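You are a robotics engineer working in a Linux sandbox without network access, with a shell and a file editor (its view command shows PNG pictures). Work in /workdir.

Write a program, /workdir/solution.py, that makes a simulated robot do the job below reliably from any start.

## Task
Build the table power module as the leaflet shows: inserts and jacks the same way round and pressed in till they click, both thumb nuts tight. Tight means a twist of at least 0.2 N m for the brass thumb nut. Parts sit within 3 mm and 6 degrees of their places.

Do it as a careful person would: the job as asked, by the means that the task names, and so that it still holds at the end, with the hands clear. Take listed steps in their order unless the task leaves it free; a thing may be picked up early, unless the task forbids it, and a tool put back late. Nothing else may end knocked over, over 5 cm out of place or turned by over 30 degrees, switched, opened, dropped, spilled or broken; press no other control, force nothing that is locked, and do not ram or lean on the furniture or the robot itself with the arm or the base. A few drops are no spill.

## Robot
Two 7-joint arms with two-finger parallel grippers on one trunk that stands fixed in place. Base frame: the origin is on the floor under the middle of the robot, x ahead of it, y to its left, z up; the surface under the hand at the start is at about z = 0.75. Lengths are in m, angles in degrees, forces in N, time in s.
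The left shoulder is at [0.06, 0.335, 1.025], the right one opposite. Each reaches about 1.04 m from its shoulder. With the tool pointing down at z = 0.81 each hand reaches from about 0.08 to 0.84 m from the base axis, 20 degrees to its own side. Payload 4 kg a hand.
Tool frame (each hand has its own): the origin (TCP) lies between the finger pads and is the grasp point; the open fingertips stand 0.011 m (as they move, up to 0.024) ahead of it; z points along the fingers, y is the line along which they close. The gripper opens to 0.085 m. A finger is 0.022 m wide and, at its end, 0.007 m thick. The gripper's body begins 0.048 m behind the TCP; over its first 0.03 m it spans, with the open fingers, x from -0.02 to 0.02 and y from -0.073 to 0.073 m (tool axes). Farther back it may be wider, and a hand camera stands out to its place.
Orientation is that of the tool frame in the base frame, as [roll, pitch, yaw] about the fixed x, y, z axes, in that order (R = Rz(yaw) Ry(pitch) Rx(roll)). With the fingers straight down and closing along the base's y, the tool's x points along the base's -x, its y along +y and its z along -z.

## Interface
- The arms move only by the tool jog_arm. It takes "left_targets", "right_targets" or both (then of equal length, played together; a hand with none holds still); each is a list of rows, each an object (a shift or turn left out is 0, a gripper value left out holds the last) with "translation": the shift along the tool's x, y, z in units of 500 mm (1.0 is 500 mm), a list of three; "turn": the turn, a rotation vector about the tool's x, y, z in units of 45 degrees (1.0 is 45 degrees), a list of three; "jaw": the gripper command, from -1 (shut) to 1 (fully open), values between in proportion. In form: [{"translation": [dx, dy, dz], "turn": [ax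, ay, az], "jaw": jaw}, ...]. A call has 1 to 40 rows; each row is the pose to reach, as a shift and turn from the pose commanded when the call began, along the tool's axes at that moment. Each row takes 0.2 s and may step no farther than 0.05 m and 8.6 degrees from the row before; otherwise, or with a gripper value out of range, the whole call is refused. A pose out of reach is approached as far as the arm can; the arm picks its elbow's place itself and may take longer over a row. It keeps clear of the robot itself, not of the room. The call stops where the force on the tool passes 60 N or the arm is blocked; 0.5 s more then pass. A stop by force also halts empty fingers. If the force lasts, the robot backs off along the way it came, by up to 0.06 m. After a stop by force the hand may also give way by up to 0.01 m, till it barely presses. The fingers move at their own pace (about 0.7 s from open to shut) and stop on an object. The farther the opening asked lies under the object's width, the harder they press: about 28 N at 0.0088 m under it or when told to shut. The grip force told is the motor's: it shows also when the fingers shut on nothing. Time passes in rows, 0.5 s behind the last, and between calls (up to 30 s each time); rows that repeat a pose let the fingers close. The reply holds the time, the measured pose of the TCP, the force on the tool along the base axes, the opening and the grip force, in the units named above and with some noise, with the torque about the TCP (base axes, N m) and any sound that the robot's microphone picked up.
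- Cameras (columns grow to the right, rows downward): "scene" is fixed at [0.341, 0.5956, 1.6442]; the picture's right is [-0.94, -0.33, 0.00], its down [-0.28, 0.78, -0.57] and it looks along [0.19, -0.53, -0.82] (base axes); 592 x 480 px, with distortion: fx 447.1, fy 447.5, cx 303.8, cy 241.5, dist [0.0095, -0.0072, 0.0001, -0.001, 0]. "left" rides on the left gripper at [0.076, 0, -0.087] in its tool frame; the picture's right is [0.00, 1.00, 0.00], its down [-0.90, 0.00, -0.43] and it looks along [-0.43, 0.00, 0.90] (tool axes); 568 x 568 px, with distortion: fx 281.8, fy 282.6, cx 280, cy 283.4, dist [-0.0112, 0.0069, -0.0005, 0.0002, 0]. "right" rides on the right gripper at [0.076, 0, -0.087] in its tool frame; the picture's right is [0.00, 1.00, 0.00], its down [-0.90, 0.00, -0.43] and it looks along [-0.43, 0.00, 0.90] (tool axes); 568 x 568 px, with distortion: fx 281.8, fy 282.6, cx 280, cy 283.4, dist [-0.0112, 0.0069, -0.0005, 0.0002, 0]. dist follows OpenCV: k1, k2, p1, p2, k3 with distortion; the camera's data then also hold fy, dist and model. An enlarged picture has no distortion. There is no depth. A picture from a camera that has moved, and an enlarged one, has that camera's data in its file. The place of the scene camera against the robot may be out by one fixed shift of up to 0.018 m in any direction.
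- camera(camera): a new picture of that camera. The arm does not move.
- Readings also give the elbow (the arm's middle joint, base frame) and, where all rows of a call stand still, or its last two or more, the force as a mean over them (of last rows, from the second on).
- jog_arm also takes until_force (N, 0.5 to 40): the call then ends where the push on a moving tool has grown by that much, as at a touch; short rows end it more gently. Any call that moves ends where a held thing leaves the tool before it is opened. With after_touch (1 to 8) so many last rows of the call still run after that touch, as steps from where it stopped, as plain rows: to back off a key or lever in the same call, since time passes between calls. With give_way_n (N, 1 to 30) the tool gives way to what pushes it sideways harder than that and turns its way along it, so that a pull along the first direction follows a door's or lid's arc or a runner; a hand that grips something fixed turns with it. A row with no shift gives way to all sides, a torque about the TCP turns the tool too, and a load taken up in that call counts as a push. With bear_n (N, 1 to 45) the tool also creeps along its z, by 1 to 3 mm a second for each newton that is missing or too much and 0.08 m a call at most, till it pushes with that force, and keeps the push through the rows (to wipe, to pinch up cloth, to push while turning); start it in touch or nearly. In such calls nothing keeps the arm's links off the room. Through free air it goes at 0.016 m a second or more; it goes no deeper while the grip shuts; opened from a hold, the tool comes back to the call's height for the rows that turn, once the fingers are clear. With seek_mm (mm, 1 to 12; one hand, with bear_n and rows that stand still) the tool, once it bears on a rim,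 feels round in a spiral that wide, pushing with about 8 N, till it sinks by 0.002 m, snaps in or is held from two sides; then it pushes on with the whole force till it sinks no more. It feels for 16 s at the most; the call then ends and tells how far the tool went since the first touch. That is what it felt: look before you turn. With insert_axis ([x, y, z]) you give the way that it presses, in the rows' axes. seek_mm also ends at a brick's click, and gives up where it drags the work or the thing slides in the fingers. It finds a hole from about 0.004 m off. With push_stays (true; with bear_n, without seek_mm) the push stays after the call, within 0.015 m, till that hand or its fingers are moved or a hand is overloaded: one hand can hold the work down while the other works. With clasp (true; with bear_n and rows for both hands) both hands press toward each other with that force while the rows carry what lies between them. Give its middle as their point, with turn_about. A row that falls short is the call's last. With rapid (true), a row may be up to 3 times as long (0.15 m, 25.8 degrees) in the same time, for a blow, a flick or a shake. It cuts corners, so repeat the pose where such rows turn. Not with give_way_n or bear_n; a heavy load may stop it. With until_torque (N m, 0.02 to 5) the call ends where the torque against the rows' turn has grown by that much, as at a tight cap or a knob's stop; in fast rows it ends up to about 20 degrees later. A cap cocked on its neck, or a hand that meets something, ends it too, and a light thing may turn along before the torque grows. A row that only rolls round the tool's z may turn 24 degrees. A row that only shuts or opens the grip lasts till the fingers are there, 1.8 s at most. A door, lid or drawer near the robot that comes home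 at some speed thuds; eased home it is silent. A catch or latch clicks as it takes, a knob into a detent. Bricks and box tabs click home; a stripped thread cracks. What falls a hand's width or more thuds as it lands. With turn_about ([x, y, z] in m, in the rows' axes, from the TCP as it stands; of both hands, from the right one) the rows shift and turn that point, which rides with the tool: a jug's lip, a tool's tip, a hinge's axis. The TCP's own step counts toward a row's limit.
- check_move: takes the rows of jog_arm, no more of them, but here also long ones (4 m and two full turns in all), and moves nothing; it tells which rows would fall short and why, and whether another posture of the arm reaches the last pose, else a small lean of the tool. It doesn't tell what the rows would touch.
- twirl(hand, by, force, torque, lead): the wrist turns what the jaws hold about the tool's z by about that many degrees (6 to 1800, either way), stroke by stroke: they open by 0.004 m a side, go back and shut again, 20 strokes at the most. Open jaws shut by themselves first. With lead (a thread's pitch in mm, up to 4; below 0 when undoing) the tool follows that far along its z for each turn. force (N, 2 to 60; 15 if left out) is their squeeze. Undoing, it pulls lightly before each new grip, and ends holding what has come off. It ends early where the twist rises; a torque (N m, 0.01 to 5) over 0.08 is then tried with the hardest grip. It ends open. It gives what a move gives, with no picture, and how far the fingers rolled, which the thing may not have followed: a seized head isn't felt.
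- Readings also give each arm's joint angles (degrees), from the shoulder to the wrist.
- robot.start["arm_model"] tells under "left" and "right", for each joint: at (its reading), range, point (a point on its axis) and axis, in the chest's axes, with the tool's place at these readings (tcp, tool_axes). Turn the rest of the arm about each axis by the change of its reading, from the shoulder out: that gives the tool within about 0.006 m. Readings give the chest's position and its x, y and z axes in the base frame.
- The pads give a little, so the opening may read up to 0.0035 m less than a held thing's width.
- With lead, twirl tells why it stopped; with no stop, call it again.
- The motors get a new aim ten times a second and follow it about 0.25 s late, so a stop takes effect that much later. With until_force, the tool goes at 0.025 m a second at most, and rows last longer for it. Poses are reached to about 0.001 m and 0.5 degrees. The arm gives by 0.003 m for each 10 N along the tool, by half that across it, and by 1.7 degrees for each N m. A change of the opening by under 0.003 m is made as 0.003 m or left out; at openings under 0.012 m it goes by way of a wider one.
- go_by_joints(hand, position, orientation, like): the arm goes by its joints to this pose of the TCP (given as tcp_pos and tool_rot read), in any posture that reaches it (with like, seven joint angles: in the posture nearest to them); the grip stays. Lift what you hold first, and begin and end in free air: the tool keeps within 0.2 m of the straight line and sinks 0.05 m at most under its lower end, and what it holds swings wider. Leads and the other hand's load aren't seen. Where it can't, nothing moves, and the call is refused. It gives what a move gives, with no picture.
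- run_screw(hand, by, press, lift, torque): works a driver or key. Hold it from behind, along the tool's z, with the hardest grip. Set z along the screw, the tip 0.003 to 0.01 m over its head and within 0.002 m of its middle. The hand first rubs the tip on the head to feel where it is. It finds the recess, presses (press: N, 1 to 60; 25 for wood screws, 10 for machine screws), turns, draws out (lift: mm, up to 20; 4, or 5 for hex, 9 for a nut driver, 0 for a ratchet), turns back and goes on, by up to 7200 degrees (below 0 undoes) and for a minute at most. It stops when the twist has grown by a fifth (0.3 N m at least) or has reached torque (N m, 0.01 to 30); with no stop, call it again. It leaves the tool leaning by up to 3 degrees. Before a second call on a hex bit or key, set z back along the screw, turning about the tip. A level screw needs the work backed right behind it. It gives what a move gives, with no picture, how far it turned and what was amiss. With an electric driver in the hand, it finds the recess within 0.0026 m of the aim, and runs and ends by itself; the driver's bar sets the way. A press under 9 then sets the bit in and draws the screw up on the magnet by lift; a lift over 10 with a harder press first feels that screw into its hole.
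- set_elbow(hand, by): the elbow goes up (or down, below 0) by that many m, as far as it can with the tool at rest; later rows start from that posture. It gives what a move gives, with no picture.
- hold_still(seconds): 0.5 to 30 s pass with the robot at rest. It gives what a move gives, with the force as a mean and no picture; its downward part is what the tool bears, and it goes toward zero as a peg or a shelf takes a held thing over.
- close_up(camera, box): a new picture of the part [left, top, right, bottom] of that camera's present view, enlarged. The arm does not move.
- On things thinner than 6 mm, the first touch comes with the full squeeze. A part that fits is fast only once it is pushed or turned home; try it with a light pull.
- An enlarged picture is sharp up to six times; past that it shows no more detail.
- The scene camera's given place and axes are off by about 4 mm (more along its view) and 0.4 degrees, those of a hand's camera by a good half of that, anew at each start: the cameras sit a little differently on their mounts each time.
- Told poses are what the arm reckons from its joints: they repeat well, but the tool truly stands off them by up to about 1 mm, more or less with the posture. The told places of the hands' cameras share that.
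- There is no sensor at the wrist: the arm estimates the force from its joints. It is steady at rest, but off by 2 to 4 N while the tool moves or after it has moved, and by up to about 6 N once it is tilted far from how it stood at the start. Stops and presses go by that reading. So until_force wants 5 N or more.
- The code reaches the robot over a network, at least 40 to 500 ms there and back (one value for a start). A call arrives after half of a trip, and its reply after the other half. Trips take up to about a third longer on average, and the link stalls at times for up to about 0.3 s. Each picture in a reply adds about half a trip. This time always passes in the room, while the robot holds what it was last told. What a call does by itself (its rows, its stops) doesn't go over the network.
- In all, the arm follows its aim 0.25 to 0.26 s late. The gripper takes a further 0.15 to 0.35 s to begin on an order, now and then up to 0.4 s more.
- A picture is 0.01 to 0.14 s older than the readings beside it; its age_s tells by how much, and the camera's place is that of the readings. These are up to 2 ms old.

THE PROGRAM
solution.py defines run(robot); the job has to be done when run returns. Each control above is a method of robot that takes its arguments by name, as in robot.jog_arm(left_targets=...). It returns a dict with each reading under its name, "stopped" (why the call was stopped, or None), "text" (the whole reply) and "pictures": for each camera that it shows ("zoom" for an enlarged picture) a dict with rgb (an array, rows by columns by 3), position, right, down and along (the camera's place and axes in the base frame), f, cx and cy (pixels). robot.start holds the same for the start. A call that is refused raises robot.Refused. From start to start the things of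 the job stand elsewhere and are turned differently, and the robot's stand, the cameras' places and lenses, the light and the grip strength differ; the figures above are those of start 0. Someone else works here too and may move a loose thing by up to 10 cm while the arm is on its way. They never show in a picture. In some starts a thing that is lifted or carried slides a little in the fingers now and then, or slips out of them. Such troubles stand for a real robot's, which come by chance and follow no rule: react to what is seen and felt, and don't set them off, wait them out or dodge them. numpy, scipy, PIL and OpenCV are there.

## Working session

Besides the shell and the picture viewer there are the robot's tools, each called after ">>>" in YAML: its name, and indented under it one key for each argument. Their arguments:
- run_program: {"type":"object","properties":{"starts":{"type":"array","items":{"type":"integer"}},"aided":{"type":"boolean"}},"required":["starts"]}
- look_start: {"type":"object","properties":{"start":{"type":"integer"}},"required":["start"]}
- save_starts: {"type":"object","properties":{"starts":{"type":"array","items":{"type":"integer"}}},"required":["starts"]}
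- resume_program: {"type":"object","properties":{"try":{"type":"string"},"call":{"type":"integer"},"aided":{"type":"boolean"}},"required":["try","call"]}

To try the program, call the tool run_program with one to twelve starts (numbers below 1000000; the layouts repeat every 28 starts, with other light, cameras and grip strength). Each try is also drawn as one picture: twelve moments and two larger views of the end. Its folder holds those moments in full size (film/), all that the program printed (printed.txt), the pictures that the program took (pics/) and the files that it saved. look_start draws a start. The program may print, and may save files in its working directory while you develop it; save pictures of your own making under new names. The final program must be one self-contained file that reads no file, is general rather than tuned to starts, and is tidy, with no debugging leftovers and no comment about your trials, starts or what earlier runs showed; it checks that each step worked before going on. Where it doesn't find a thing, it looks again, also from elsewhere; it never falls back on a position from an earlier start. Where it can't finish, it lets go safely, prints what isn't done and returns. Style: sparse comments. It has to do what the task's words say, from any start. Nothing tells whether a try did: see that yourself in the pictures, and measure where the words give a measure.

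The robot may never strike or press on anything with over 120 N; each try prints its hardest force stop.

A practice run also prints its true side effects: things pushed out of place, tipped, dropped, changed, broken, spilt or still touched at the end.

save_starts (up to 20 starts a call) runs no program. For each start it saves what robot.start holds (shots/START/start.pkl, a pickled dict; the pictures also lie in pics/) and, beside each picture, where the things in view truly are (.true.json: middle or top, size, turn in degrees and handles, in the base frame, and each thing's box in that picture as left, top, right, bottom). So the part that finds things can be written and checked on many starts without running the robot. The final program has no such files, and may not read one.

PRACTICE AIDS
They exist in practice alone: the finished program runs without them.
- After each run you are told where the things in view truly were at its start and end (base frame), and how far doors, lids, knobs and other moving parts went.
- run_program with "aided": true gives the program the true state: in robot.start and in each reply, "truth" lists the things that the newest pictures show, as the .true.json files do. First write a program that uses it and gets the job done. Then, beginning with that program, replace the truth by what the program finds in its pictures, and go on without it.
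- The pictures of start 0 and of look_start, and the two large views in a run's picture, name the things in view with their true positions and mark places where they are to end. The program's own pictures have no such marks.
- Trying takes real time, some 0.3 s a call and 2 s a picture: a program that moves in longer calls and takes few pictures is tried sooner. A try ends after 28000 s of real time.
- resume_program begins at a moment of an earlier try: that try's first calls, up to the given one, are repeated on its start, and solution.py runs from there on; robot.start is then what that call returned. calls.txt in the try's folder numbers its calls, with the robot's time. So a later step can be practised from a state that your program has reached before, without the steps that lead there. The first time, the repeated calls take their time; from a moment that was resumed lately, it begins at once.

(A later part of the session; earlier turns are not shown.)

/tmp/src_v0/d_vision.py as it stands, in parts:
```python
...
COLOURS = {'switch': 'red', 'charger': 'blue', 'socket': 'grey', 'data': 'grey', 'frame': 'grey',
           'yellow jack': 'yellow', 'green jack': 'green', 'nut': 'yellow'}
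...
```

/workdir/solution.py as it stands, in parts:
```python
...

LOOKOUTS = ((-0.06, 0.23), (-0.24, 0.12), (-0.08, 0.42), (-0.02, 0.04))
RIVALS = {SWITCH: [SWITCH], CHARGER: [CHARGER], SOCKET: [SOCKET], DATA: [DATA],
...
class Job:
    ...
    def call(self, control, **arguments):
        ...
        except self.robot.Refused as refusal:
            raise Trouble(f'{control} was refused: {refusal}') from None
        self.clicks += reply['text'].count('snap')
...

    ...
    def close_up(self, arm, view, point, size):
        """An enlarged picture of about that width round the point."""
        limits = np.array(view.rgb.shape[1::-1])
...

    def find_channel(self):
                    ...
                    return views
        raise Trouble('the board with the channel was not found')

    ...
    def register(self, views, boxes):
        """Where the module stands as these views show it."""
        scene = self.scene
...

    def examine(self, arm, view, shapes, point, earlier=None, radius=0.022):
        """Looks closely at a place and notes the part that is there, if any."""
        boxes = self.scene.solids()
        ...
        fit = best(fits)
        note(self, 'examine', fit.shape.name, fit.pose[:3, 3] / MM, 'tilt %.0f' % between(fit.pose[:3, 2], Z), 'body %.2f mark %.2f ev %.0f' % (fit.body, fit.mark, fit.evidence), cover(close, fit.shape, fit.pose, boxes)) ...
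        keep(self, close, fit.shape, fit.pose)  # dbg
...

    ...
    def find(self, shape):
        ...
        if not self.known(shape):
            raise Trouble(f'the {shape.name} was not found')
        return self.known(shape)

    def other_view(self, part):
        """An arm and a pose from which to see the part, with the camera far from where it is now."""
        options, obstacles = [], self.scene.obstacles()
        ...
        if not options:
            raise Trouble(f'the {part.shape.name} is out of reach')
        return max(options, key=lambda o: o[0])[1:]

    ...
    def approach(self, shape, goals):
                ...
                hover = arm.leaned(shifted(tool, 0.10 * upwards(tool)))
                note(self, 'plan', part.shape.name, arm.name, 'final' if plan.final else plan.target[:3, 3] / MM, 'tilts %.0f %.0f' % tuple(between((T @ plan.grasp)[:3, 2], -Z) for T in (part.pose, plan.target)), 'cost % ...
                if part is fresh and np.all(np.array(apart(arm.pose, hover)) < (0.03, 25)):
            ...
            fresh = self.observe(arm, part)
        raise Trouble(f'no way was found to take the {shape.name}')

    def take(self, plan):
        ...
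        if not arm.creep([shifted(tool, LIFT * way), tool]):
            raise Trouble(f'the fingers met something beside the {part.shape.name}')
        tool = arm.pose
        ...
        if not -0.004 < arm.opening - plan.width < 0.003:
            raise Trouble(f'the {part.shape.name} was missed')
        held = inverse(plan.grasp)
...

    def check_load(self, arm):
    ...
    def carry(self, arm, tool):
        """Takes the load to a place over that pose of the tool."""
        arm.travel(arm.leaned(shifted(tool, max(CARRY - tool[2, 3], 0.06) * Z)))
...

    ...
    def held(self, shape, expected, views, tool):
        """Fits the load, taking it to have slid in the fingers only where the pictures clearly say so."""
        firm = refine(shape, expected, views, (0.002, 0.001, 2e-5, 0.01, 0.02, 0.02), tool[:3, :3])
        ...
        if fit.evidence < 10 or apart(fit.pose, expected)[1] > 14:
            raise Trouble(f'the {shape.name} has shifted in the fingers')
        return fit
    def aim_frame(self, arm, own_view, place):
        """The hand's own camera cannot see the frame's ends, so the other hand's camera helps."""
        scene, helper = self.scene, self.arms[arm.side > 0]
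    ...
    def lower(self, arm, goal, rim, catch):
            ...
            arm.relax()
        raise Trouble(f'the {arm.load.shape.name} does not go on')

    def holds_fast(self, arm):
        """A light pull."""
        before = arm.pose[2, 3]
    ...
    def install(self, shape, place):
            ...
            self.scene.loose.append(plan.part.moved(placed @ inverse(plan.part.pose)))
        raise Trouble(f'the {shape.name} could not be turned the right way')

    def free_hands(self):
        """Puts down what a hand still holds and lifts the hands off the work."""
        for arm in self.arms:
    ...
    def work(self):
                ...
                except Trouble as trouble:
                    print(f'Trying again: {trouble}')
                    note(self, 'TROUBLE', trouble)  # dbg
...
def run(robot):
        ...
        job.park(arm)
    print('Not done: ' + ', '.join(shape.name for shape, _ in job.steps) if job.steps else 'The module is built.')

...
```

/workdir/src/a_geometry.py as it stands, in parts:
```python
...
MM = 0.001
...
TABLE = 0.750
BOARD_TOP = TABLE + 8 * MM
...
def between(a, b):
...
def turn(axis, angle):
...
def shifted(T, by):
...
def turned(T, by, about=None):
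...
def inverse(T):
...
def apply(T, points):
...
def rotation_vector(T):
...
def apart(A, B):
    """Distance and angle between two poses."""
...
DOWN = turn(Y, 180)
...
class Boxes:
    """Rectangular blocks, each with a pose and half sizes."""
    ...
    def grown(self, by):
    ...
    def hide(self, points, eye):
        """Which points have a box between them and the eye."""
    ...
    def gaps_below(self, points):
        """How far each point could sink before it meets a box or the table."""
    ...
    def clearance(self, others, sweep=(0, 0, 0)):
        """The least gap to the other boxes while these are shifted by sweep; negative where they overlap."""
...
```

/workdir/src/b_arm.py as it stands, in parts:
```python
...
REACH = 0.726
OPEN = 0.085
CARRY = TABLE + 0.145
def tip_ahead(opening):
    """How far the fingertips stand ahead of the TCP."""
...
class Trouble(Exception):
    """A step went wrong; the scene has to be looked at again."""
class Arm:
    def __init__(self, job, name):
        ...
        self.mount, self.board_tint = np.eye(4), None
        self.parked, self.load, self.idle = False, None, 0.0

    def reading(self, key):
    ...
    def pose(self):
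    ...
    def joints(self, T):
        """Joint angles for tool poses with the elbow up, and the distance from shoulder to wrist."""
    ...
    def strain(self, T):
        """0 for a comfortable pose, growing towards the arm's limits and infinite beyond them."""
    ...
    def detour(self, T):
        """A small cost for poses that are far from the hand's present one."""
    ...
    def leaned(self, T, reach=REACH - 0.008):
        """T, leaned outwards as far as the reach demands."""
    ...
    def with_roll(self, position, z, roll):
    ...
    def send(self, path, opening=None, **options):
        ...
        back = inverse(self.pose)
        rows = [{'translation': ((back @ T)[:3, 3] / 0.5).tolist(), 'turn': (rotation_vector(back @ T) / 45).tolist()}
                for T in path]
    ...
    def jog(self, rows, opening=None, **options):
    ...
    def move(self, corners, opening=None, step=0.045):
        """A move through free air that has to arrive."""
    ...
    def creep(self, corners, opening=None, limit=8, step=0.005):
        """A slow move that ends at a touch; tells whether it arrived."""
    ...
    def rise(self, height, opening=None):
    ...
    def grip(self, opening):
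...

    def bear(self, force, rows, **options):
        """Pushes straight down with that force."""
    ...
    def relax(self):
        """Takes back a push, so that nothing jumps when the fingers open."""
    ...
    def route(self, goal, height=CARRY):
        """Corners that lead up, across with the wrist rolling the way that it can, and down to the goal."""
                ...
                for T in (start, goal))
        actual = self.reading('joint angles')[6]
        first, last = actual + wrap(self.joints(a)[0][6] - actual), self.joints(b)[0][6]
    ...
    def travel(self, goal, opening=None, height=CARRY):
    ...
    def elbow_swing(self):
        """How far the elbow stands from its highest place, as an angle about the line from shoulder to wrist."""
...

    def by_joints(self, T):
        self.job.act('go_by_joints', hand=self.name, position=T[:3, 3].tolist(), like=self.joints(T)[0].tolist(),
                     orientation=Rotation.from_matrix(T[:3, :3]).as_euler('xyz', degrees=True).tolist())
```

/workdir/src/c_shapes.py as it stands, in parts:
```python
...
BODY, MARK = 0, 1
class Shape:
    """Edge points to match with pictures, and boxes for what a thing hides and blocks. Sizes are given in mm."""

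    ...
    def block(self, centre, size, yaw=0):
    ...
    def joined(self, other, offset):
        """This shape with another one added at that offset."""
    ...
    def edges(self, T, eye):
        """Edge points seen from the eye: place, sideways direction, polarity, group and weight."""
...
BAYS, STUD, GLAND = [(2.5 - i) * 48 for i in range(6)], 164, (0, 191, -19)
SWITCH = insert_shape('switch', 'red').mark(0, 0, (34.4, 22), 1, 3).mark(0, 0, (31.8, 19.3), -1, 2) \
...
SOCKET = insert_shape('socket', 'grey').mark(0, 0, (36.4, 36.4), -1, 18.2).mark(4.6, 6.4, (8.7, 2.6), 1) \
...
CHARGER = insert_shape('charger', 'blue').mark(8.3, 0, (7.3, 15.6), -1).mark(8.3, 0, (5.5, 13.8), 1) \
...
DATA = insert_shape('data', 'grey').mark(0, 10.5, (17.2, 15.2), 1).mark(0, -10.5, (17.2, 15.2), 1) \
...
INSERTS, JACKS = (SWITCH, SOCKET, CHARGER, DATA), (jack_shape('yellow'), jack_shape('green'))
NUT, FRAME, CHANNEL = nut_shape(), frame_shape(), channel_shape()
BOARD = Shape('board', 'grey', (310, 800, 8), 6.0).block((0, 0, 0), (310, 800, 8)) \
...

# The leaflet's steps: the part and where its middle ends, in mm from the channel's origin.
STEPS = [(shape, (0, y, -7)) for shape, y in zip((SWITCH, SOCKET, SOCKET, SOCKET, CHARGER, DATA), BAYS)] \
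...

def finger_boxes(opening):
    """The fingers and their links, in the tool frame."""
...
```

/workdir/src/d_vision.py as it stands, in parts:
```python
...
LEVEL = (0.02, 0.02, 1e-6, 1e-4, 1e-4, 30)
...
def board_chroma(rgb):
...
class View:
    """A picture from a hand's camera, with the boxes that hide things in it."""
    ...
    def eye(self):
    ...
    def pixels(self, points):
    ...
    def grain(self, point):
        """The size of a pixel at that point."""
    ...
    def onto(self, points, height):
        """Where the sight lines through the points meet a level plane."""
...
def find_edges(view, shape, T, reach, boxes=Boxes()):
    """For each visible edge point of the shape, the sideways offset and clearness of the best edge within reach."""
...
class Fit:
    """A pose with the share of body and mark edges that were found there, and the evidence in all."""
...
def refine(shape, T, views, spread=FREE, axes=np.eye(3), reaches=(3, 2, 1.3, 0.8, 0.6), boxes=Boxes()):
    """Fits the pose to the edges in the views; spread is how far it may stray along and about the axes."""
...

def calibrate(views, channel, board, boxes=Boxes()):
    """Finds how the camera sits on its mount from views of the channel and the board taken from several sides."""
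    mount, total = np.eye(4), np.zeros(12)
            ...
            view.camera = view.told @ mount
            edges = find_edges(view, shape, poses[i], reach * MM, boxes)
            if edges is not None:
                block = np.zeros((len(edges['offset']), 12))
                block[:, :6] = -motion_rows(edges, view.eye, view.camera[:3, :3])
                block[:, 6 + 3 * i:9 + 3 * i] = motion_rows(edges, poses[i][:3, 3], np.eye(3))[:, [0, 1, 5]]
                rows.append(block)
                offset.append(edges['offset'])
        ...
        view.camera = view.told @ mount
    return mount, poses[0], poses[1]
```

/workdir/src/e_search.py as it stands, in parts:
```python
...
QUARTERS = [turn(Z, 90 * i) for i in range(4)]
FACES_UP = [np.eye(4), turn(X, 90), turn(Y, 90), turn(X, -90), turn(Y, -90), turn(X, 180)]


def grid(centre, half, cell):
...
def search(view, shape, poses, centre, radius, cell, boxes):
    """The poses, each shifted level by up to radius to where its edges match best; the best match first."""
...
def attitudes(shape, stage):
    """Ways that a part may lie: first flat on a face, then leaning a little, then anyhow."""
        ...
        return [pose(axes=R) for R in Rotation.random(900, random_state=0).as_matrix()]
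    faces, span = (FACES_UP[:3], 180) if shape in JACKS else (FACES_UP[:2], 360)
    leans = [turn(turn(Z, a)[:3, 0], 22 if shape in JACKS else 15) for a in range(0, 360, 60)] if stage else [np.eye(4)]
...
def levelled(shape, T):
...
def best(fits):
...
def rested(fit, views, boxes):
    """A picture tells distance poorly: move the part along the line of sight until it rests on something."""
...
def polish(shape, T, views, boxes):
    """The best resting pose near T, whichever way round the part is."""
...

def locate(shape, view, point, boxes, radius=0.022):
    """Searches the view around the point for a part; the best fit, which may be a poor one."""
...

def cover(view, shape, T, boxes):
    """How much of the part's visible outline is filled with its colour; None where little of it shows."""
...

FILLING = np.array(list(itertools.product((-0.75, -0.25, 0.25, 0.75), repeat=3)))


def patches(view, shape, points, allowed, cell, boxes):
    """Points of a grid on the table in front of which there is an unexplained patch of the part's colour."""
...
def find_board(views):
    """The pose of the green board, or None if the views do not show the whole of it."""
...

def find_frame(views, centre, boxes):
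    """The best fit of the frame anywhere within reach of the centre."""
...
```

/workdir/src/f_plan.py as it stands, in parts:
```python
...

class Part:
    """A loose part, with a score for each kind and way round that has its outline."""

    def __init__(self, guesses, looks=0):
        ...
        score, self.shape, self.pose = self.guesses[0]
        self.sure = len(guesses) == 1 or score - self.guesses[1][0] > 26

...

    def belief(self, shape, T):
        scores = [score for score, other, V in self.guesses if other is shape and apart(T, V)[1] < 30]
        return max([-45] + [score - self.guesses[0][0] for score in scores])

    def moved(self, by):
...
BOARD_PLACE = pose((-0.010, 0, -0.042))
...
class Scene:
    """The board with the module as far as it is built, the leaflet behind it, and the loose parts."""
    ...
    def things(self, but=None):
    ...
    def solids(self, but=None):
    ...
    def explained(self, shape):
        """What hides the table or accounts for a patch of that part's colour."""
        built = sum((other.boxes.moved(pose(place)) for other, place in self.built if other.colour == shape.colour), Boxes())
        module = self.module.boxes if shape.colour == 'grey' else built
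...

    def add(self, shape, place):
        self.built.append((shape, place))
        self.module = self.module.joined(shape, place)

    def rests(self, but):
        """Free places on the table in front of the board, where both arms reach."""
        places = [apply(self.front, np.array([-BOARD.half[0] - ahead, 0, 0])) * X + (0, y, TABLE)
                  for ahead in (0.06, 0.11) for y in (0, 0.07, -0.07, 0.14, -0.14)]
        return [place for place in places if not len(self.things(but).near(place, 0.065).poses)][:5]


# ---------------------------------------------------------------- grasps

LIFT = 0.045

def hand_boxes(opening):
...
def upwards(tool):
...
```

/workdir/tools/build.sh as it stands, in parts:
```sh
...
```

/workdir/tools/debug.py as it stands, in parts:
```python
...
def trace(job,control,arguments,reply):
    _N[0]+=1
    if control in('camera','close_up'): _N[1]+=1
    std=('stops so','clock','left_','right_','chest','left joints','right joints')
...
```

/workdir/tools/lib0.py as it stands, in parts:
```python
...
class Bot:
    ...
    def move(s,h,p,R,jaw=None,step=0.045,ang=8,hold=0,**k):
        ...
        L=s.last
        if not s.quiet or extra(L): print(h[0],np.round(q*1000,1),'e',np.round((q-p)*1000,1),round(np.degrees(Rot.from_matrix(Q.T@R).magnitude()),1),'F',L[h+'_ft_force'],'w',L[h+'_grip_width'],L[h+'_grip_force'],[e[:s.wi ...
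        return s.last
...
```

View /workdir/runs/015_start196/film.png

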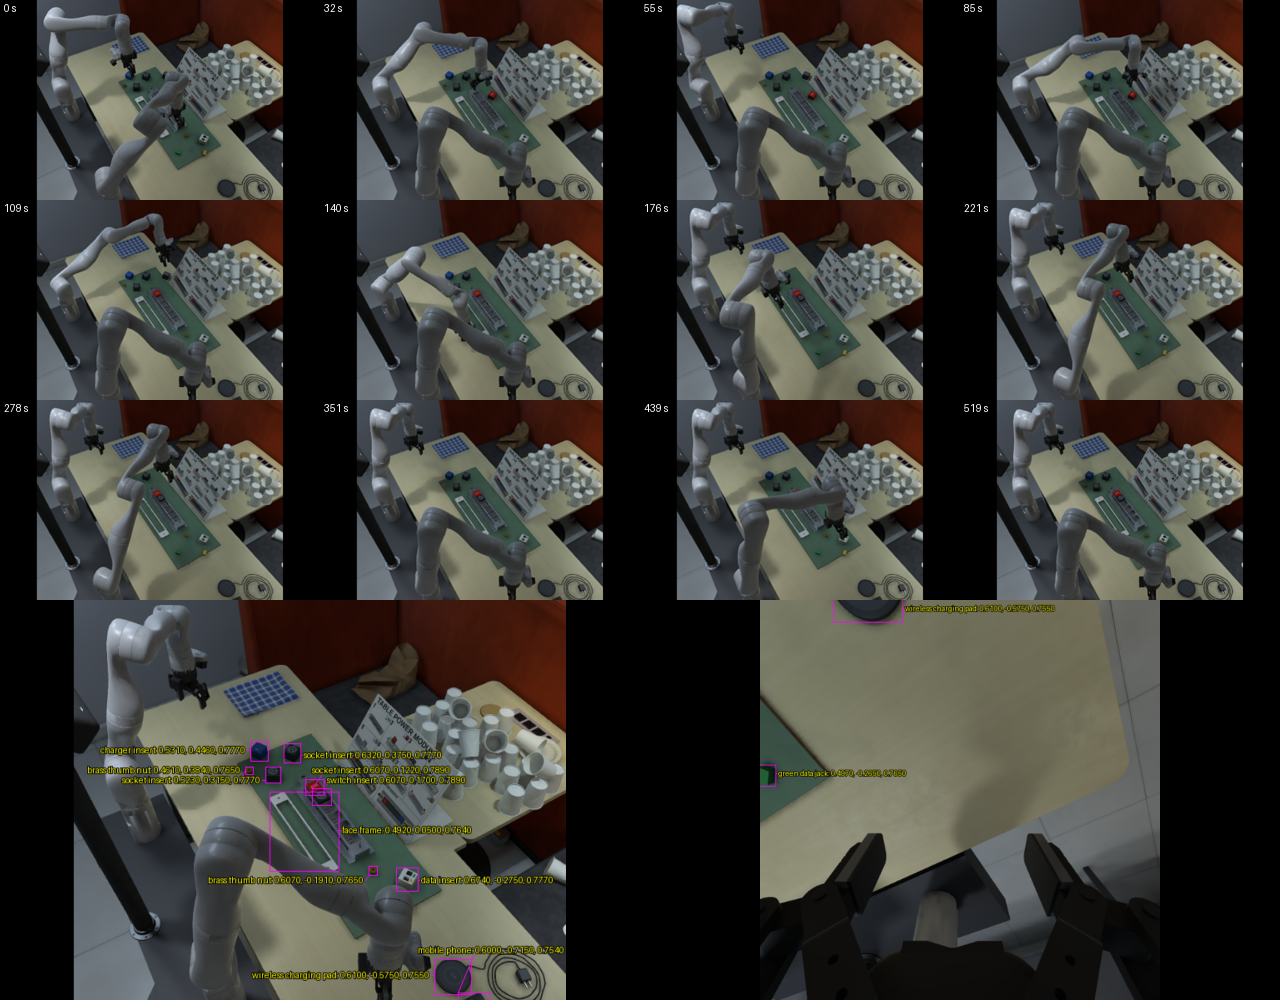

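```bash
cd /workdir && ls runs; cat runs/015_start196/log.txt | cut -c1-190 | head -90; cat tools/dev.py
```

```text
003_start0
004_start0
005_start0
006_start0
007_start0
009_start0
009_start28
009_start56
009_start84
010_start0
010_start28
010_start56
010_start84
011_start28
012_start28
013_start28
014_start112
014_start113
014_start115
014_start117
014_start119
014_start126
015_start196
015_start197
  32 #14 cal left [ 0.05 -0.93 -1.81] [0.02 0.08 0.07] [607.52  50.85 796.  ] [np.float64(0.67), np.float64(0.71), np.float64(0.74), np.float64(0.74), np.float64(0.71), np.float64(0.74), np.
  37 #16 frame [491.74  50.59 764.  ] [0.   0.   0.15] 0.92 651
  37 #17 examine switch insert [698.62 120.82 777.  ] tilt 0 body 0.99 mark 0.98 ev 251 0.7455
  37 #17   is switch insert [162, 107, -4]
  37 #18 examine charger insert [530.9  447.18 777.  ] tilt 0 body 0.94 mark 0.97 ev 163 0.7861
  37 #18   is charger insert [82, -4, -4]
  37 #19 examine data insert [520.33 312.89 785.19] tilt 88 body 0.70 mark 0.00 ev 55 0.9669
  37 #19   is data insert [4, 4, 4]
  37 #20 examine data insert [629.21 374.04 803.7 ] tilt 74 body 0.79 mark 0.00 ev 66 1.0
  37 #20   is data insert [7, 7, 7]
  37 #21 examine data insert [763.6  310.56 775.04] tilt 168 body 0.91 mark 0.00 ev 98 0.7333
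  37 #21   is socket insert [74, 36, 36]
  37 #22 examine thumb nut [461.   384.85 765.5 ] tilt 0 body 0.80 mark 0.93 ev 69 1.0
  37 #22   is thumb nut [87]
  67 #32 cal right [ 1.52 -1.13  0.74] [-0.09 -0.07 -0.09] [606.78  49.68 796.  ] [np.float64(0.7), np.float64(0.74), np.float64(0.73), np.float64(0.75), np.float64(0.72), np.float64(0.72), 
  72 #35 examine data insert [ 673.37 -275.13  777.  ] tilt 0 body 0.99 mark 0.97 ev 215 0.9118
  72 #35   is data insert [125, 60, -4]
  72 #36 examine yellow jack [ 630.24 -346.51  765.3 ] tilt 90 body 0.90 mark 0.00 ev 47 1.0
  72 #36   is yellow jack [47, 47, 47]
  72 #37 examine thumb nut [ 606.68 -191.09  765.5 ] tilt 0 body 0.68 mark 0.70 ev 51 0.8649
  72 #37   is thumb nut [62]
  72 #38 examine green jack [ 496.75 -264.84  765.3 ] tilt 90 body 0.82 mark 0.00 ev 38 1.0
  72 #38   is green jack [38, 38, 38]
  72 #38 plan switch insert left final tilts 0 0 cost 2.7 0.013 [19. 63.  0. 45. -0. 72. 44.]
  85 #42 examine switch insert [698.37 120.55 777.  ] tilt 0 body 0.95 mark 0.97 ev 243 0.7969
  85 #42   is switch insert [150, 48, -41]
  85 #42 plan switch insert left final tilts 0 0 cost 1.2 0.013 [19. 63.  0. 45.  0. 72. 44.]
  93 #45 grip 0.0449 0.045 [-0.21 -0.14 -0.17]
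  95 #49 held [ 1.13 -0.15  0.  ] [-0.  0.  0.] body 0.77 mark 0.91 ev 166
  95 #49 held [ 0.18 -0.17  1.17] [-0.   -0.21 -0.  ] body 0.93 mark 0.92 ev 188
  95 #49 register [ 0.68  0.79 -0.38] [-0.    0.    0.07] 0.76 0.92
 100 #51 lowered [0.07 0.23 1.21] [-0.6  0.4  0.8]
 100 #52    > jog_arm ['heard: snap']
 102 #52 pressed [ 0.17 -0.07 -0.69] [-9.3  3.8 28. ] 1
 106 #55 DONE switch insert
 106 #55 plan socket insert left [382.46   0.   769.  ] tilts 21 25 cost 11.3 0.013 [ -8.  69.   0.  38. -22.  74.  66.]
 109 #58 examine socket insert [761.82 308.75 776.43] tilt 19 body 0.90 mark 0.98 ev 181 0.9998
 109 #58   is socket insert [103, 12, 10]
 109 #58 plan socket insert left [382.46 -70.   769.  ] tilts 32 35 cost 11.3 0.013 [-12.  71.   0.  38. -33.  76.  70.]
 118 #61 grip 0.0452 0.045 [-0.61 -0.2   1.16]
 121 #63    > set_elbow ['left hand out of reach, approached as far as the arm can: row 1']
 130 #68 plan socket insert left final tilts 0 0 cost 1.3 0.013 [52. 44.  0. 90.  0. 46. 68.]
 132 #71 examine socket insert [382.58 -70.94 769.  ] tilt 0 body 0.96 mark 0.99 ev 196 0.875
 132 #71   is socket insert [100, 4, 3]
 132 #71 plan socket insert left final tilts 0 0 cost 1.1 0.013 [52. 44.  0. 90. -0. 46. 68.]
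 140 #74 grip 0.0449 0.045 [-0.25  0.24  0.63]
 142 #78 held [-0.39 -0.18 -0.  ] [-0.  0.  0.] body 0.92 mark 0.97 ev 150
 142 #78 held [-0.19 -0.17 -0.33] [-0.   -0.05  0.  ] body 0.92 mark 0.97 ev 150
 142 #78 register [ 0.08  0.34 -0.25] [0.   0.   0.03] 0.74 0.96
 148 #80 lowered [-0.23  0.34  1.75] [0.4 0.9 3.3]
 148 #81    > jog_arm ['heard: snap']
 150 #81 pressed [-0.03  0.54  0.35] [-7.8  4.8 26.9] 1
 154 #84 DONE socket insert
 181 #99 examine charger insert [769.21 677.03 793.84] tilt 95 body 0.56 mark 0.00 ev 30 0.6112
 181 #100 examine charger insert [678.92 680.71 775.4 ] tilt 166 body 0.66 mark 0.00 ev 50 0.708
 181 #100   is charger insert [-4, -4, -4]
 181 #101 examine charger insert [634.88 697.08 758.09] tilt 103 body 0.66 mark 0.00 ev 43 0.4031
 181 #101   is charger insert [1, 1, 1]
 181 #102 examine data insert [744.62 686.86 772.08] tilt 107 body 0.55 mark 0.00 ev 28 0.4561
 181 #103 examine data insert [593.82 667.32 801.5 ] tilt 83 body 0.62 mark 0.00 ev 40 0.5864
 181 #103   is data insert [5, 5, 5]
 200 #107 examine data insert [ 609.34 -540.7   809.05] tilt 100 body 0.37 mark 0.00 ev -5 1.0
 200 #108 examine data insert [ 655.02 -588.23  782.77] tilt 99 body 0.39 mark 0.00 ev -2 0.204
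 221 #114 TROUBLE the socket insert was not found
 250 #129 examine data insert [ 609.95 -546.17  797.07] tilt 99 body 0.36 mark 0.00 ev -6 1.0
 250 #130 examine data insert [ 583.15 -552.6   786.45] tilt 95 body 0.23 mark 0.00 ev -31 0.9375
 250 #131 examine data insert [ 651.12 -591.1   785.66] tilt 156 body 0.39 mark 0.00 ev -2 0.2663
 263 #135 examine charger insert [778.47 685.18 776.99] tilt 96 body 0.54 mark 0.00 ev 26 0.616
 263 #136 examine charger insert [709.83 670.75 794.57] tilt 80 body 0.62 mark 0.00 ev 33 0.5695
 263 #137 examine data insert [745.07 687.7  770.52] tilt 106 body 0.60 mark 0.00 ev 39 0.4962
 263 #137   is data insert [1, 1, 1]
 286 #143 TROUBLE the socket insert was not found
 315 #158 examine charger insert [784.75 688.05 772.42] tilt 153 body 0.66 mark 0.00 ev 32 0.5489
 322 #162 examine data insert [ 610.94 -546.71  796.93] tilt 102 body 0.35 mark 0.00 ev -8 1.0
 322 #163 examine data insert [ 587.17 -550.41  804.45] tilt 108 body 0.25 mark 0.00 ev -28 0.9844
 322 #164 examine data insert [ 660.98 -592.53  764.55] tilt 83 body 0.36 mark 0.00 ev -8 0.2325
 345 #170 TROUBLE the socket insert was not found
 373 #185 examine data insert [ 609.73 -547.62  793.08] tilt 81 body 0.36 mark 0.00 ev -7 1.0
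 373 #186 examine data insert [ 659.36 -597.18  764.05] tilt 162 body 0.39 mark 0.00 ev -3 0.1917
 383 #190 examine charger insert [784.17 687.67 773.37] tilt 153 body 0.66 mark 0.00 ev 32 0.5406
 400 #196 TROUBLE the socket insert was not found
 430 #211 examine charger insert [782.44 686.26 775.86] tilt 107 body 0.69 mark 0.00 ev 35 0.5053
 436 #215 examine data insert [ 608.28 -548.11  791.68] tilt 102 body 0.35 mark 0.00 ev -9 1.0
 436 #216 examine data insert [ 656.16 -592.27  775.55] tilt 163 body 0.43 mark 0.00 ev 4 0.2411
 436 #217 examine data insert [ 586.71 -555.72  791.61] tilt 98 body 0.24 mark 0.00 ev -30 0.9844
 458 #223 TROUBLE the socket insert was not found
 487 #238 examine data insert [ 602.87 -549.77  788.49] tilt 100 body 0.35 mark 0.00 ev -9 1.0
 487 #239 examine data insert [ 652.36 -588.71  786.08] tilt 153 body 0.38 mark 0.00 ev -4 0.2545
 487 #240 examine data insert [ 585.93 -560.74  779.23] tilt 98 body 0.23 mark 0.00 ev -32 0.9844
 498 #244 examine charger insert [783.13 687.53 773.97] tilt 159 body 0.71 mark 0.00 ev 39 0.5378
import sys,os,time; sys.path.insert(0,'/workdir/tools')
from data import *
for f in sorted(glob.glob('/workdir/src/[a-g]_*.py')): exec(compile(open(f).read(),f,'exec'))
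np.set_printoptions(suppress=True,precision=2,linewidth=200)
KIND={'face frame':FRAME,'switch insert':SWITCH,'socket insert':SOCKET,'charger insert':CHARGER,'data insert':DATA,'yellow data jack':JACKS[0],'green data jack':JACKS[1],'brass thumb nut':NUT,'power module channel':CHANNEL,'green work board':BOARD}
_bc={}
def mkview(l,mount=np.eye(4)):
    key=(os.path.dirname(l['file']),l['arm'])
    if key not in _bc: _bc[key]=board_chroma(cv2.imread(sorted(glob.glob(key[0]+'/0*_'+l['arm']+'.png'))[1])[:,:,::-1].astype('f4'))
    return View(pic(l),l['tool'],l['opening'],mount,_bc[key])
def draw(view,shape,T,im=None,boxes=Boxes(),gam=0.7):
    if im is None: im=np.ascontiguousarray((255*(view.rgb/255)**gam).astype('u1'))
    p,a,s,g,w=shape.edges(T,view.eye); ok=view.shows(p,boxes)
    for q,gg in zip(view.pixels(p[ok]),g[ok]): cv2.circle(im,(int(round(q[0]*16)),int(round(q[1]*16))),16,(255,0,255) if gg==0 else (0,255,255),-1,cv2.LINE_AA,4)
    return im
def label(im,s,y=20): cv2.putText(im,s,(4,y),0,0.75,(255,255,0),2); return im
def truepose(t):
    k=KIND[t['name']]; c=np.array(t['centre'])
    if k is CHANNEL: return pose([c[0],c[1]-0.009,0.796])
    T=pose(c)@turn(Z,t['yaw'])
    if k in JACKS: T=T@turn(Y,-90)
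    return T@turn(Z,90)
```

```bash
cd /workdir && python3 tools/layouts.py 2>/dev/null | cut -c1-200 | head -32; cp -r src /tmp/src_v1
```

```text
0 ch(607,50) FR(492,50,-90) SW(698,120,-63) SO(632,375,-59) SO(763,309,-55,t13,z750) SO(523,315,-121) CH(531,446,119) DA(674,-275,29) YJ(631,-346,-116) GJ(497,-265,-60) NU(461,384,-110) NU(607,-191,-1
1 ch(657,-50) FR(555,-88,-93) SW(768,-59,24) SO(482,174,7,t17,z750) SO(734,340,-70) SO(621,313,-144) CH(526,286,116) DA(532,-369,-155) YJ(776,-167,-48) GJ(735,-181,-96) NU(759,279,64) NU(697,-458,-69,
2 ch(607,100) FR(458,157,-108) SW(641,-186,77) SO(695,201,78) SO(537,498,-62) SO(456,448,69) CH(711,453,-66) DA(625,-268,39) YJ(498,-68,57) GJ(528,-151,-127) NU(596,424,-14) NU(506,-297,54) 
3 ch(607,0) FR(459,94,105) SW(704,-76,102) SO(717,60,19) SO(594,259,82) SO(729,349,-145) CH(637,322,-83) DA(431,-341,100,t15,z750) YJ(548,-208,148) GJ(509,-369,-174) NU(432,312,154,t34,z745) NU(527,-1
4 ch(607,-50) FR(492,-50,-90) SW(453,-309,-101) SO(696,-52,10) SO(668,338,6) SO(463,264,140) CH(582,295,-170) DA(552,-362,-56) YJ(692,-450,-88) GJ(431,-143,-180,t75,z750) NU(516,170,-124) NU(692,-379,
5 ch(657,150) FR(491,182,-102,t7,z750) SW(810,-118,133,t14,z749) SO(765,385,115) SO(761,193,51) SO(578,560,-151,t13,z750) CH(496,483,-56) DA(533,-63,-18) YJ(555,-247,-81) GJ(483,-97,-180,t108,z750) NU
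6 ch(607,50) FR(466,82,-87) SW(601,-197,177) SO(709,334,-161) SO(538,419,-149) SO(701,233,-84) CH(576,326,12) DA(449,-156,88) YJ(527,-173,-173) GJ(499,-281,-163) NU(459,334,18) NU(500,-229,-54) 
7 ch(607,-50) FR(492,-50,-90) SW(761,-306,27,t14,z750) SO(697,79,110) SO(632,329,-141) SO(471,284,-131) CH(766,227,111,t12,z750) DA(626,-343,81) YJ(725,-147,-170) GJ(523,-269,109) NU(497,357,-68,t48,z
8 ch(607,100) FR(492,100,-90) SW(715,-75,-30) SO(708,295,-74) SO(511,495,-2) SO(707,160,95) CH(651,459,166) DA(446,-184,-40) YJ(432,-12,174,t66,z750) GJ(436,41,180,t117,z750) NU(483,378,8) NU(470,-270
9 ch(607,100) FR(492,100,-90) SW(561,-299,177) SO(461,417,-81) SO(559,495,180) SO(616,350,-11) CH(763,410,9,t16,z750) DA(435,-201,-27,t15,z749) YJ(679,-267,79) GJ(677,-214,-99) NU(716,129,150) NU(622,
10 ch(657,-50) FR(517,-83,-76) SW(696,-300,130) SO(706,247,144) SO(754,97,-26) SO(634,344,-178) CH(482,262,-119,t13,z750) DA(791,-301,-169) YJ(754,-354,-143) GJ(729,-242,-137) NU(789,208,-178) NU(620,
11 ch(607,50) FR(484,81,80) SW(731,-320,163) SO(677,305,-90) SO(708,217,-139) SO(717,395,160) CH(745,307,138) DA(647,-344,71) YJ(580,-310,-20) GJ(459,-249,25) NU(526,430,-156) NU(468,-169,-136) 
12 ch(657,100) FR(542,100,-90) SW(592,-313,-27,t12,z750) SO(647,340,-10) SO(525,475,-91) SO(592,412,-26) CH(503,397,99) DA(542,-143,-108) YJ(520,-268,116) GJ(671,-135,-88) NU(782,192,0) NU(717,-294,-4
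13 ch(607,-50) FR(492,-50,-90) SW(457,-381,59) SO(708,282,32) SO(444,301,112) SO(479,206,-173) CH(563,267,76) DA(697,-135,89) YJ(461,-258,-42) GJ(542,-275,1) NU(698,32,38) NU(737,-295,178) 
14 ch(657,0) FR(542,0,-90) SW(606,-320,-29) SO(493,241,-92) SO(765,354,-36) SO(615,269,148) CH(532,360,-44) DA(696,-243,79) YJ(746,14,66) GJ(676,-419,-90,z750) NU(622,414,174,t90,z745) NU(780,-145,58)
15 ch(607,50) FR(438,32,-108,t5,z750) SW(562,-363,-17,t13,z750) SO(649,326,16) SO(717,181,1) SO(457,299,-43) CH(504,442,-79) DA(715,-294,-2) YJ(685,-191,21) GJ(608,-154,179) NU(721,238,-156) NU(446,-2
16 ch(657,50) FR(542,50,-90) SW(652,-326,130) SO(533,332,156) SO(751,133,-157) SO(517,415,176) CH(737,381,35) DA(608,-179,114) YJ(784,-12,39) GJ(585,-371,-94,z750) NU(668,408,163) NU(739,-55,-25) 
17 ch(607,100) FR(435,50,-117,t4,z750) SW(718,-43,69) SO(706,348,-11) SO(659,478,79) SO(715,222,2) CH(733,444,149) DA(529,-177,179) YJ(732,40,-153) GJ(722,-270,-126) NU(601,440,94) NU(736,-210,-48) 
18 ch(607,50) FR(492,50,-90) SW(699,-66,158) SO(509,319,3) SO(664,298,-37) SO(644,390,173) CH(715,382,136) DA(705,11,70) YJ(513,-283,-39) GJ(716,-310,169) NU(726,457,-32,t51,z742) NU(525,-217,35) 
19 ch(607,0) FR(492,0,-90) SW(651,-238,-157) SO(709,217,33) SO(696,317,-81) SO(611,319,-56) CH(525,342,-177) DA(467,-299,-162) YJ(562,-320,-176) GJ(568,-411,-90,t70,z750) NU(732,408,7,t63,z745) NU(716
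20 ch(657,50) FR(485,219,109,t5,z750) SW(642,-202,-20) SO(757,120,-65) SO(718,462,96,t15,z750) SO(618,359,-162) CH(603,461,112,t13,z750) DA(553,-118,151) YJ(523,-263,-128) GJ(773,-34,-96) NU(711,373,1
21 ch(657,50) FR(542,50,-90) SW(756,-326,-32) SO(571,379,-10) SO(531,461,30,t13,z750) SO(762,218,-97) CH(751,412,80) DA(812,-206,-10,t16,z750) YJ(692,-309,-105) GJ(702,-195,71) NU(509,277,75) NU(572,-
22 ch(607,-50) FR(437,-20,-109,t5,z750) SW(687,-388,89) SO(762,249,-108,t14,z750) SO(629,249,138) SO(719,82,-89) CH(500,278,151) DA(719,-125,-1) YJ(708,-215,-6) GJ(733,-357,-35) NU(683,15,-6) NU(489,-
23 ch(607,150) FR(492,150,-90) SW(729,-180,-21) SO(475,477,-99) SO(671,483,-29) SO(698,215,-103) CH(491,394,96) DA(446,-155,83) YJ(715,107,-80) GJ(595,-270,-99,z750) NU(700,370,175) NU(531,-140,-156) 
24 ch(657,100) FR(542,100,-90) SW(759,-287,143) SO(618,485,26) SO(700,344,89) SO(510,450,-20) CH(794,381,-152) DA(663,-274,100) YJ(821,-167,-20,z750) GJ(748,-225,-92) NU(595,423,-105) NU(533,-239,-150
25 ch(707,-50) FR(575,-56,-94) SW(752,-365,-139) SO(535,276,130,t15,z749) SO(815,7,123) SO(768,283,-63) CH(648,360,173,t16,z750) DA(614,-292,-7) YJ(766,-442,-116) GJ(843,-388,-26) NU(680,267,-42) NU(6
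26 ch(707,-50) FR(592,-50,-90) SW(658,-427,-113) SO(785,276,-113) SO(797,57,-114) SO(578,194,-34) CH(627,344,19) DA(701,-347,-118) YJ(560,-369,-157) GJ(621,-346,112) NU(704,260,-166) NU(528,-270,91,t9
27 ch(607,0) FR(492,0,-90) SW(764,-287,81,t15,z750) SO(569,257,89) SO(702,369,-149) SO(715,143,-105) CH(503,341,-36) DA(575,-227,161) YJ(483,-207,-102) GJ(736,-46,137) NU(751,266,-176) NU(670,-305,149
```

```bash
cd /workdir && python3 - <<'EOF'
import re
p='src/e_search.py'; s=open(p).read()
old=s[s.index('def locate('):s.index('def cover(')]
new='''def locate(shapes, view, point, boxes, radius):
    """Searches the view round the point for any of the parts; the best fit, which may be a poor one."""
    boxes, fits = boxes.near(point, 0.14), []
    beneath = np.array([view.onto(point, height) for height in (BOARD_TOP + 0.012, BOARD_TOP + 0.065)]) * (1, 1, 0) + Z
    floors = 1 - boxes.gaps_below(beneath)
    floors = floors if floors[1] > floors[0] + 0.02 else floors[:1]
    for stage in range(3):
        for shape, floor in itertools.product(shapes, floors):
            centre = view.onto(point, floor + 1.6 * shape.half.min())
            poses = [pose(view.onto(centre, floor + np.abs(A[2, :3]) @ shape.half), A[:3, :3])
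                     for A in attitudes(shape, stage)]
            matches = search(view, shape, poses, centre, radius, (1.1 if shape in INSERTS else 0.8) * MM, boxes)
            rough = best(refine(shape, T, [view], reaches=(3, 2, 1.3, 0.8), boxes=boxes) for T in matches[:6])
            fits.append(polish(shape, rough.pose, [view], boxes))
        if best(fits).body > 0.8 and (best(fits).seen[MARK] < 10 or best(fits).mark > 0.7):
            break
    return best(fits)


'''
s=s.replace(old,new)
old=s[s.index('def find_frame('):]
new='''def find_frame(view, centre, boxes):
    """The best fit of the frame, on the board or on the module, anywhere within reach of the centre."""
    starts = []
    for height in (BOARD_TOP, BOARD_TOP + 0.025, BOARD_TOP + 0.05):
        middle = np.array([centre[0], centre[1], height + FRAME.half[2]])
        poses = [pose(middle) @ turn(Z, yaw) for yaw in np.arange(-90, 90, 2.0)]
        starts += search(view, FRAME, poses, middle + FRAME.half[2] * Z, 0.33, 4 * MM, boxes)[:3]
        fit = best(refine(FRAME, T, [view], FRAME_PLAY, T[:3, :3], (8, 5, 3, 2, 1.3), boxes) for T in starts)
        if fit.body > 0.8:
            break
    return fit
'''
s=s.replace(old,new)
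s=s.replace("FACES_UP = [np.eye(4), turn(X, 90), turn(Y, 90), turn(X, -90), turn(Y, -90), turn(X, 180)]\n",
"FACES_UP = [np.eye(4), turn(X, 90), turn(Y, 90)]\nFILLING = np.array(list(itertools.product((-0.75, -0.25, 0.25, 0.75), repeat=3)))\nFRAME_PLAY = (0.02, 0.02, 0.004, 2, 4, 30)\n")
s=s.replace("FILLING = np.array(list(itertools.product((-0.75, -0.25, 0.25, 0.75), repeat=3)))\n\n\ndef patches","def patches")
s=s.replace("(FACES_UP[:3], 180)","(FACES_UP, 180)")
open(p,'w').write(s)

p='src/f_plan.py'; s=open(p).read()
s=s.replace('''    def belief(self, shape, T):
        scores = [score for score, other, V in self.guesses if other is shape and apart(T, V)[1] < 30]
''','''    def belief(self, shape, T=None):
        """By how much that kind, and that way round, falls behind the best guess."""
        scores = [score for score, other, V in self.guesses if other is shape and (T is None or apart(T, V)[1] < 30)]
''')
s=s.replace("self.sure = len(guesses) == 1 or score - self.guesses[1][0] > 26","self.sure = len(guesses) == 1 or score - self.guesses[1][0] > CERTAIN")
s=s.replace("class Part:\n","CERTAIN = 26\n\n\nclass Part:\n")
s=s.replace('''    def add(self, shape, place):
        self.built.append((shape, place))
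        self.module = self.module.joined(shape, place)
''','''    def add(self, shape, place):
        self.built.append((shape, place))
        self.module = self.module.joined(shape, place[:3, 3])

    def taken(self, shape, point):
        """Whether a part of that size that is already known has its middle about there."""
        fitted = [apply(self.channel, place[:3, 3]) for other, place in self.built if np.all(other.half == shape.half)]
        return any(np.linalg.norm(point - middle) < 0.015 for middle in fitted) \\
            or len(self.things().near(point, 3 * MM).poses) > 0

    def on_module(self):
        return [part for part in self.loose
                if np.all(np.abs(apply(inverse(self.channel), part.position))[:2] < (0.04, 0.19))]
''')
s=s.replace("built = sum((other.boxes.moved(pose(place)) for other","built = sum((other.boxes.moved(place) for other")
open(p,'w').write(s)

p='src/c_shapes.py'; s=open(p).read()
old=s[s.index("# The leaflet's steps"):s.index("def finger_boxes")]
new='''# The leaflet's steps: each part and where its middle ends, from the channel's origin.
STEPS = [(shape, pose((0, y * MM, z * MM))) for shape, y, z in (
    *zip((SWITCH, SOCKET, SOCKET, SOCKET, CHARGER, DATA), BAYS, [-7] * 6),
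    (JACKS[0], BAYS[5] + 10.5, 10), (JACKS[1], BAYS[5] - 10.5, 10),
    (FRAME, 0, 6), (NUT, STUD, 19.5), (NUT, -STUD, 19.5))]


'''
s=s.replace(old,new)
open(p,'w').write(s)
EOF
cat > src/g_job.py <<'EOF'


# ---------------------------------------------------------------- looking

LOOKOUTS = ((-0.06, 0.23), (-0.02, 0.04), (-0.24, 0.12), (-0.08, 0.42))


class Lost(Trouble):
    """The module is not where it was."""


def facing_down(position, yaw=180, lean=0):
    return pose(position) @ turn(Y, -lean) @ turn(Z, yaw) @ DOWN


def convincing(fit, view, boxes, expected=False):
    """Whether a fit shows a part; less is asked where one was seen before."""
    if fit.shape is FRAME:
        return fit.body > (0.55 if expected else 0.7) and fit.evidence > 150
    share = cover(view, fit.shape, fit.pose, boxes) or 0
    if fit.shape in INSERTS:
        return share > 0.3 and fit.evidence > 35 and fit.body > (0.5 if expected or fit.mark > 0.7 else 0.76)
    return share > 0.55 and fit.evidence > (12 if expected else 22)


class Watcher:
    """The link to the robot, and what its cameras tell about the scene."""

    def __init__(self, robot):
        self.robot, self.state = robot, robot.start
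        self.arms = [Arm(self, 'left'), Arm(self, 'right')]
        self.scene, self.steps, self.clicks = None, list(STEPS), 0
        self.dismissed, self.searched = [], False

    def call(self, control, **arguments):
        try:
            reply = getattr(self.robot, control)(**arguments)
        except self.robot.Refused as refusal:
            raise Trouble(f'{control} was refused: {refusal}') from None
        self.clicks += reply['text'].count('snap')
        trace(self, control, arguments, reply)  # dbg
        return reply

    def act(self, control, **arguments):
        self.state = self.call(control, **arguments)
        return self.state

    def park(self, arm):
        if not arm.parked:
            arm.move(arm.route(facing_down((0.36, 0.56 * arm.side, 1.0), 180 + 30 * arm.side)))
            arm.parked = True

    def make_way(self, arm):
        for other in self.arms:
            if other is not arm and other.load is None:
                self.park(other)

    def picture(self, arm):
        picture = self.call('camera', camera=arm.name)['pictures'][arm.name]
        return View(picture, arm.pose, arm.opening, arm.mount, arm.board_tint)

    def close_up(self, arm, view, point, size):
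        """An enlarged picture of about that width round the point."""
        limits = np.array(view.rgb.shape[1::-1])
        slant = np.linalg.norm(point - view.eye) / (view.grain(point) * view.picture['f'])
        half = int(np.clip(size / 2 / view.grain(point) * slant, 47, limits.min() // 2 - 1))
        middle = np.clip(view.pixels(point), half, limits - half).astype(int)
        reply = self.call('close_up', camera=arm.name, box=[*(middle - half).tolist(), *(middle + half).tolist()])
        return View(reply['pictures']['zoom'], arm.pose, arm.opening, arm.mount, arm.board_tint)

    def find_channel(self):
        """Both cameras look down on the table; returns the channel's pose and their views."""
        for x, y in ((0.56, 0.05), (0.46, 0.0), (0.60, -0.08), (0.58, 0.16)):
            for arm in self.arms:
                arm.by_joints(arm.leaned(facing_down((x, y + 0.25 * arm.side, 1.12), lean=9)))
            views = [self.picture(arm) for arm in self.arms]
            for arm, view in zip(self.arms, views):
                arm.board_tint = view.board = board_chroma(view.rgb)
            board = None if any(view.board is None for view in views) else find_board(views)
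            if board is not None:
                module = self.scene.module if self.scene else CHANNEL
                fit = best(refine(module, T @ inverse(BOARD_PLACE), views, LEVEL, reaches=(8, 5, 3, 2))
                           for T in (board, board @ turn(Z, 180)))
                note(self, 'channel', fit.pose[:3, 3] / MM, rotation_vector(fit.pose), fit.body)  # dbg
                if fit.body > 0.3:
                    return fit.pose, views
        raise Trouble('the board with the channel was not found')

    def calibrate(self, arm, first_view):
        scene, views = self.scene, [first_view]
        middle = scene.channel[:3, 3]
        for yaw in (180 + 90 * arm.side, 180, 180 - 90 * arm.side):
            arm.travel(arm.leaned(facing_down(middle + (-0.04 * (yaw == 180), 0.06 * arm.side, 0.134), yaw)))
            views.append(self.picture(arm))
            views.append(self.close_up(arm, views[-1], middle + 0.12 * arm.side * Y, 0.16))
        arm.mount, scene.channel = find_mount(views, scene.channel, scene.board)
        note(self, 'cal', arm.name, arm.mount[:3, 3] / MM, rotation_vector(arm.mount), scene.channel[:3, 3] / MM, np.array([Fit(CHANNEL, scene.channel, [v]).body for v in views]))  # dbg

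    def register(self, views, boxes):
        """Where the module stands as these views show it."""
        scene, boxes = self.scene, boxes + self.scene.things()
        for reaches in ((3, 2, 1.3, 0.8, 0.6), (12, 8, 5, 3, 2, 1.3, 0.8, 0.6)):
            fit = refine(scene.module, scene.channel, views, (0.02, 0.02, 0.0003, 0.01, 0.01, 2), reaches=reaches, boxes=boxes)
            note(self, 'register', (fit.pose - scene.channel)[:3, 3] / MM, rotation_vector(fit.pose), round(fit.body, 2), round(fit.mark, 2))  # dbg
            if fit.body > 0.42:
                scene.channel = levelled(CHANNEL, shifted(fit.pose, Z * (scene.channel[2, 3] - fit.pose[2, 3])))
                return fit.pose
        raise Lost('the channel was not seen where it was')

    def wanted(self, colour):
        """The small parts of that colour that are still to be fitted."""
        return [shape for shape, _ in self.steps if shape.colour == colour and shape is not FRAME]

    def examine(self, arm, view, colour, point, earlier=None, radius=0.022):
        """Looks closely at a place and notes the part that is there, if any."""
        scene, shapes = self.scene, list(dict.fromkeys(self.wanted(colour) + ([earlier.shape] if earlier else [])))
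        boxes = scene.solids()
        close = self.close_up(arm, view, point, 2 * radius + (0.05 if shapes[0] in INSERTS else 0.02))
        fit = locate(shapes, close, point, boxes, radius)
        if earlier:
            fit = best([fit, polish(earlier.shape, earlier.pose, [close], boxes.near(point, 0.14))])
        same = earlier and np.linalg.norm(earlier.position - fit.pose[:3, 3]) < 0.015
        note(self, 'examine', fit.shape.name, fit.pose[:3, 3] / MM, 'tilt %.0f' % between(fit.pose[:3, 2], Z), 'body %.2f mark %.2f ev %.0f' % (fit.body, fit.mark, fit.evidence), cover(close, fit.shape, fit.pose, boxes))  # dbg
        keep(self, close, fit.shape, fit.pose)  # dbg
        if not convincing(fit, close, boxes, same) or scene.taken(fit.shape, fit.pose[:3, 3]):
            note(self, '  rejected')  # dbg
            return None
        scene.loose.append(Part.seen(fit, close, boxes, earlier if same else None))
        note(self, '  is', scene.loose[-1].shape.name, [round(g[0]) for g in scene.loose[-1].guesses[:3]]) if not scene.loose[-1].sure or scene.loose[-1].shape is not fit.shape else 0  # dbg
        return scene.loose[-1]

    def examine_frame(self, view, earlier=None):
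        scene = self.scene
        boxes = scene.solids().grown(MM)
        for expected in (True, False) if earlier else (False,):
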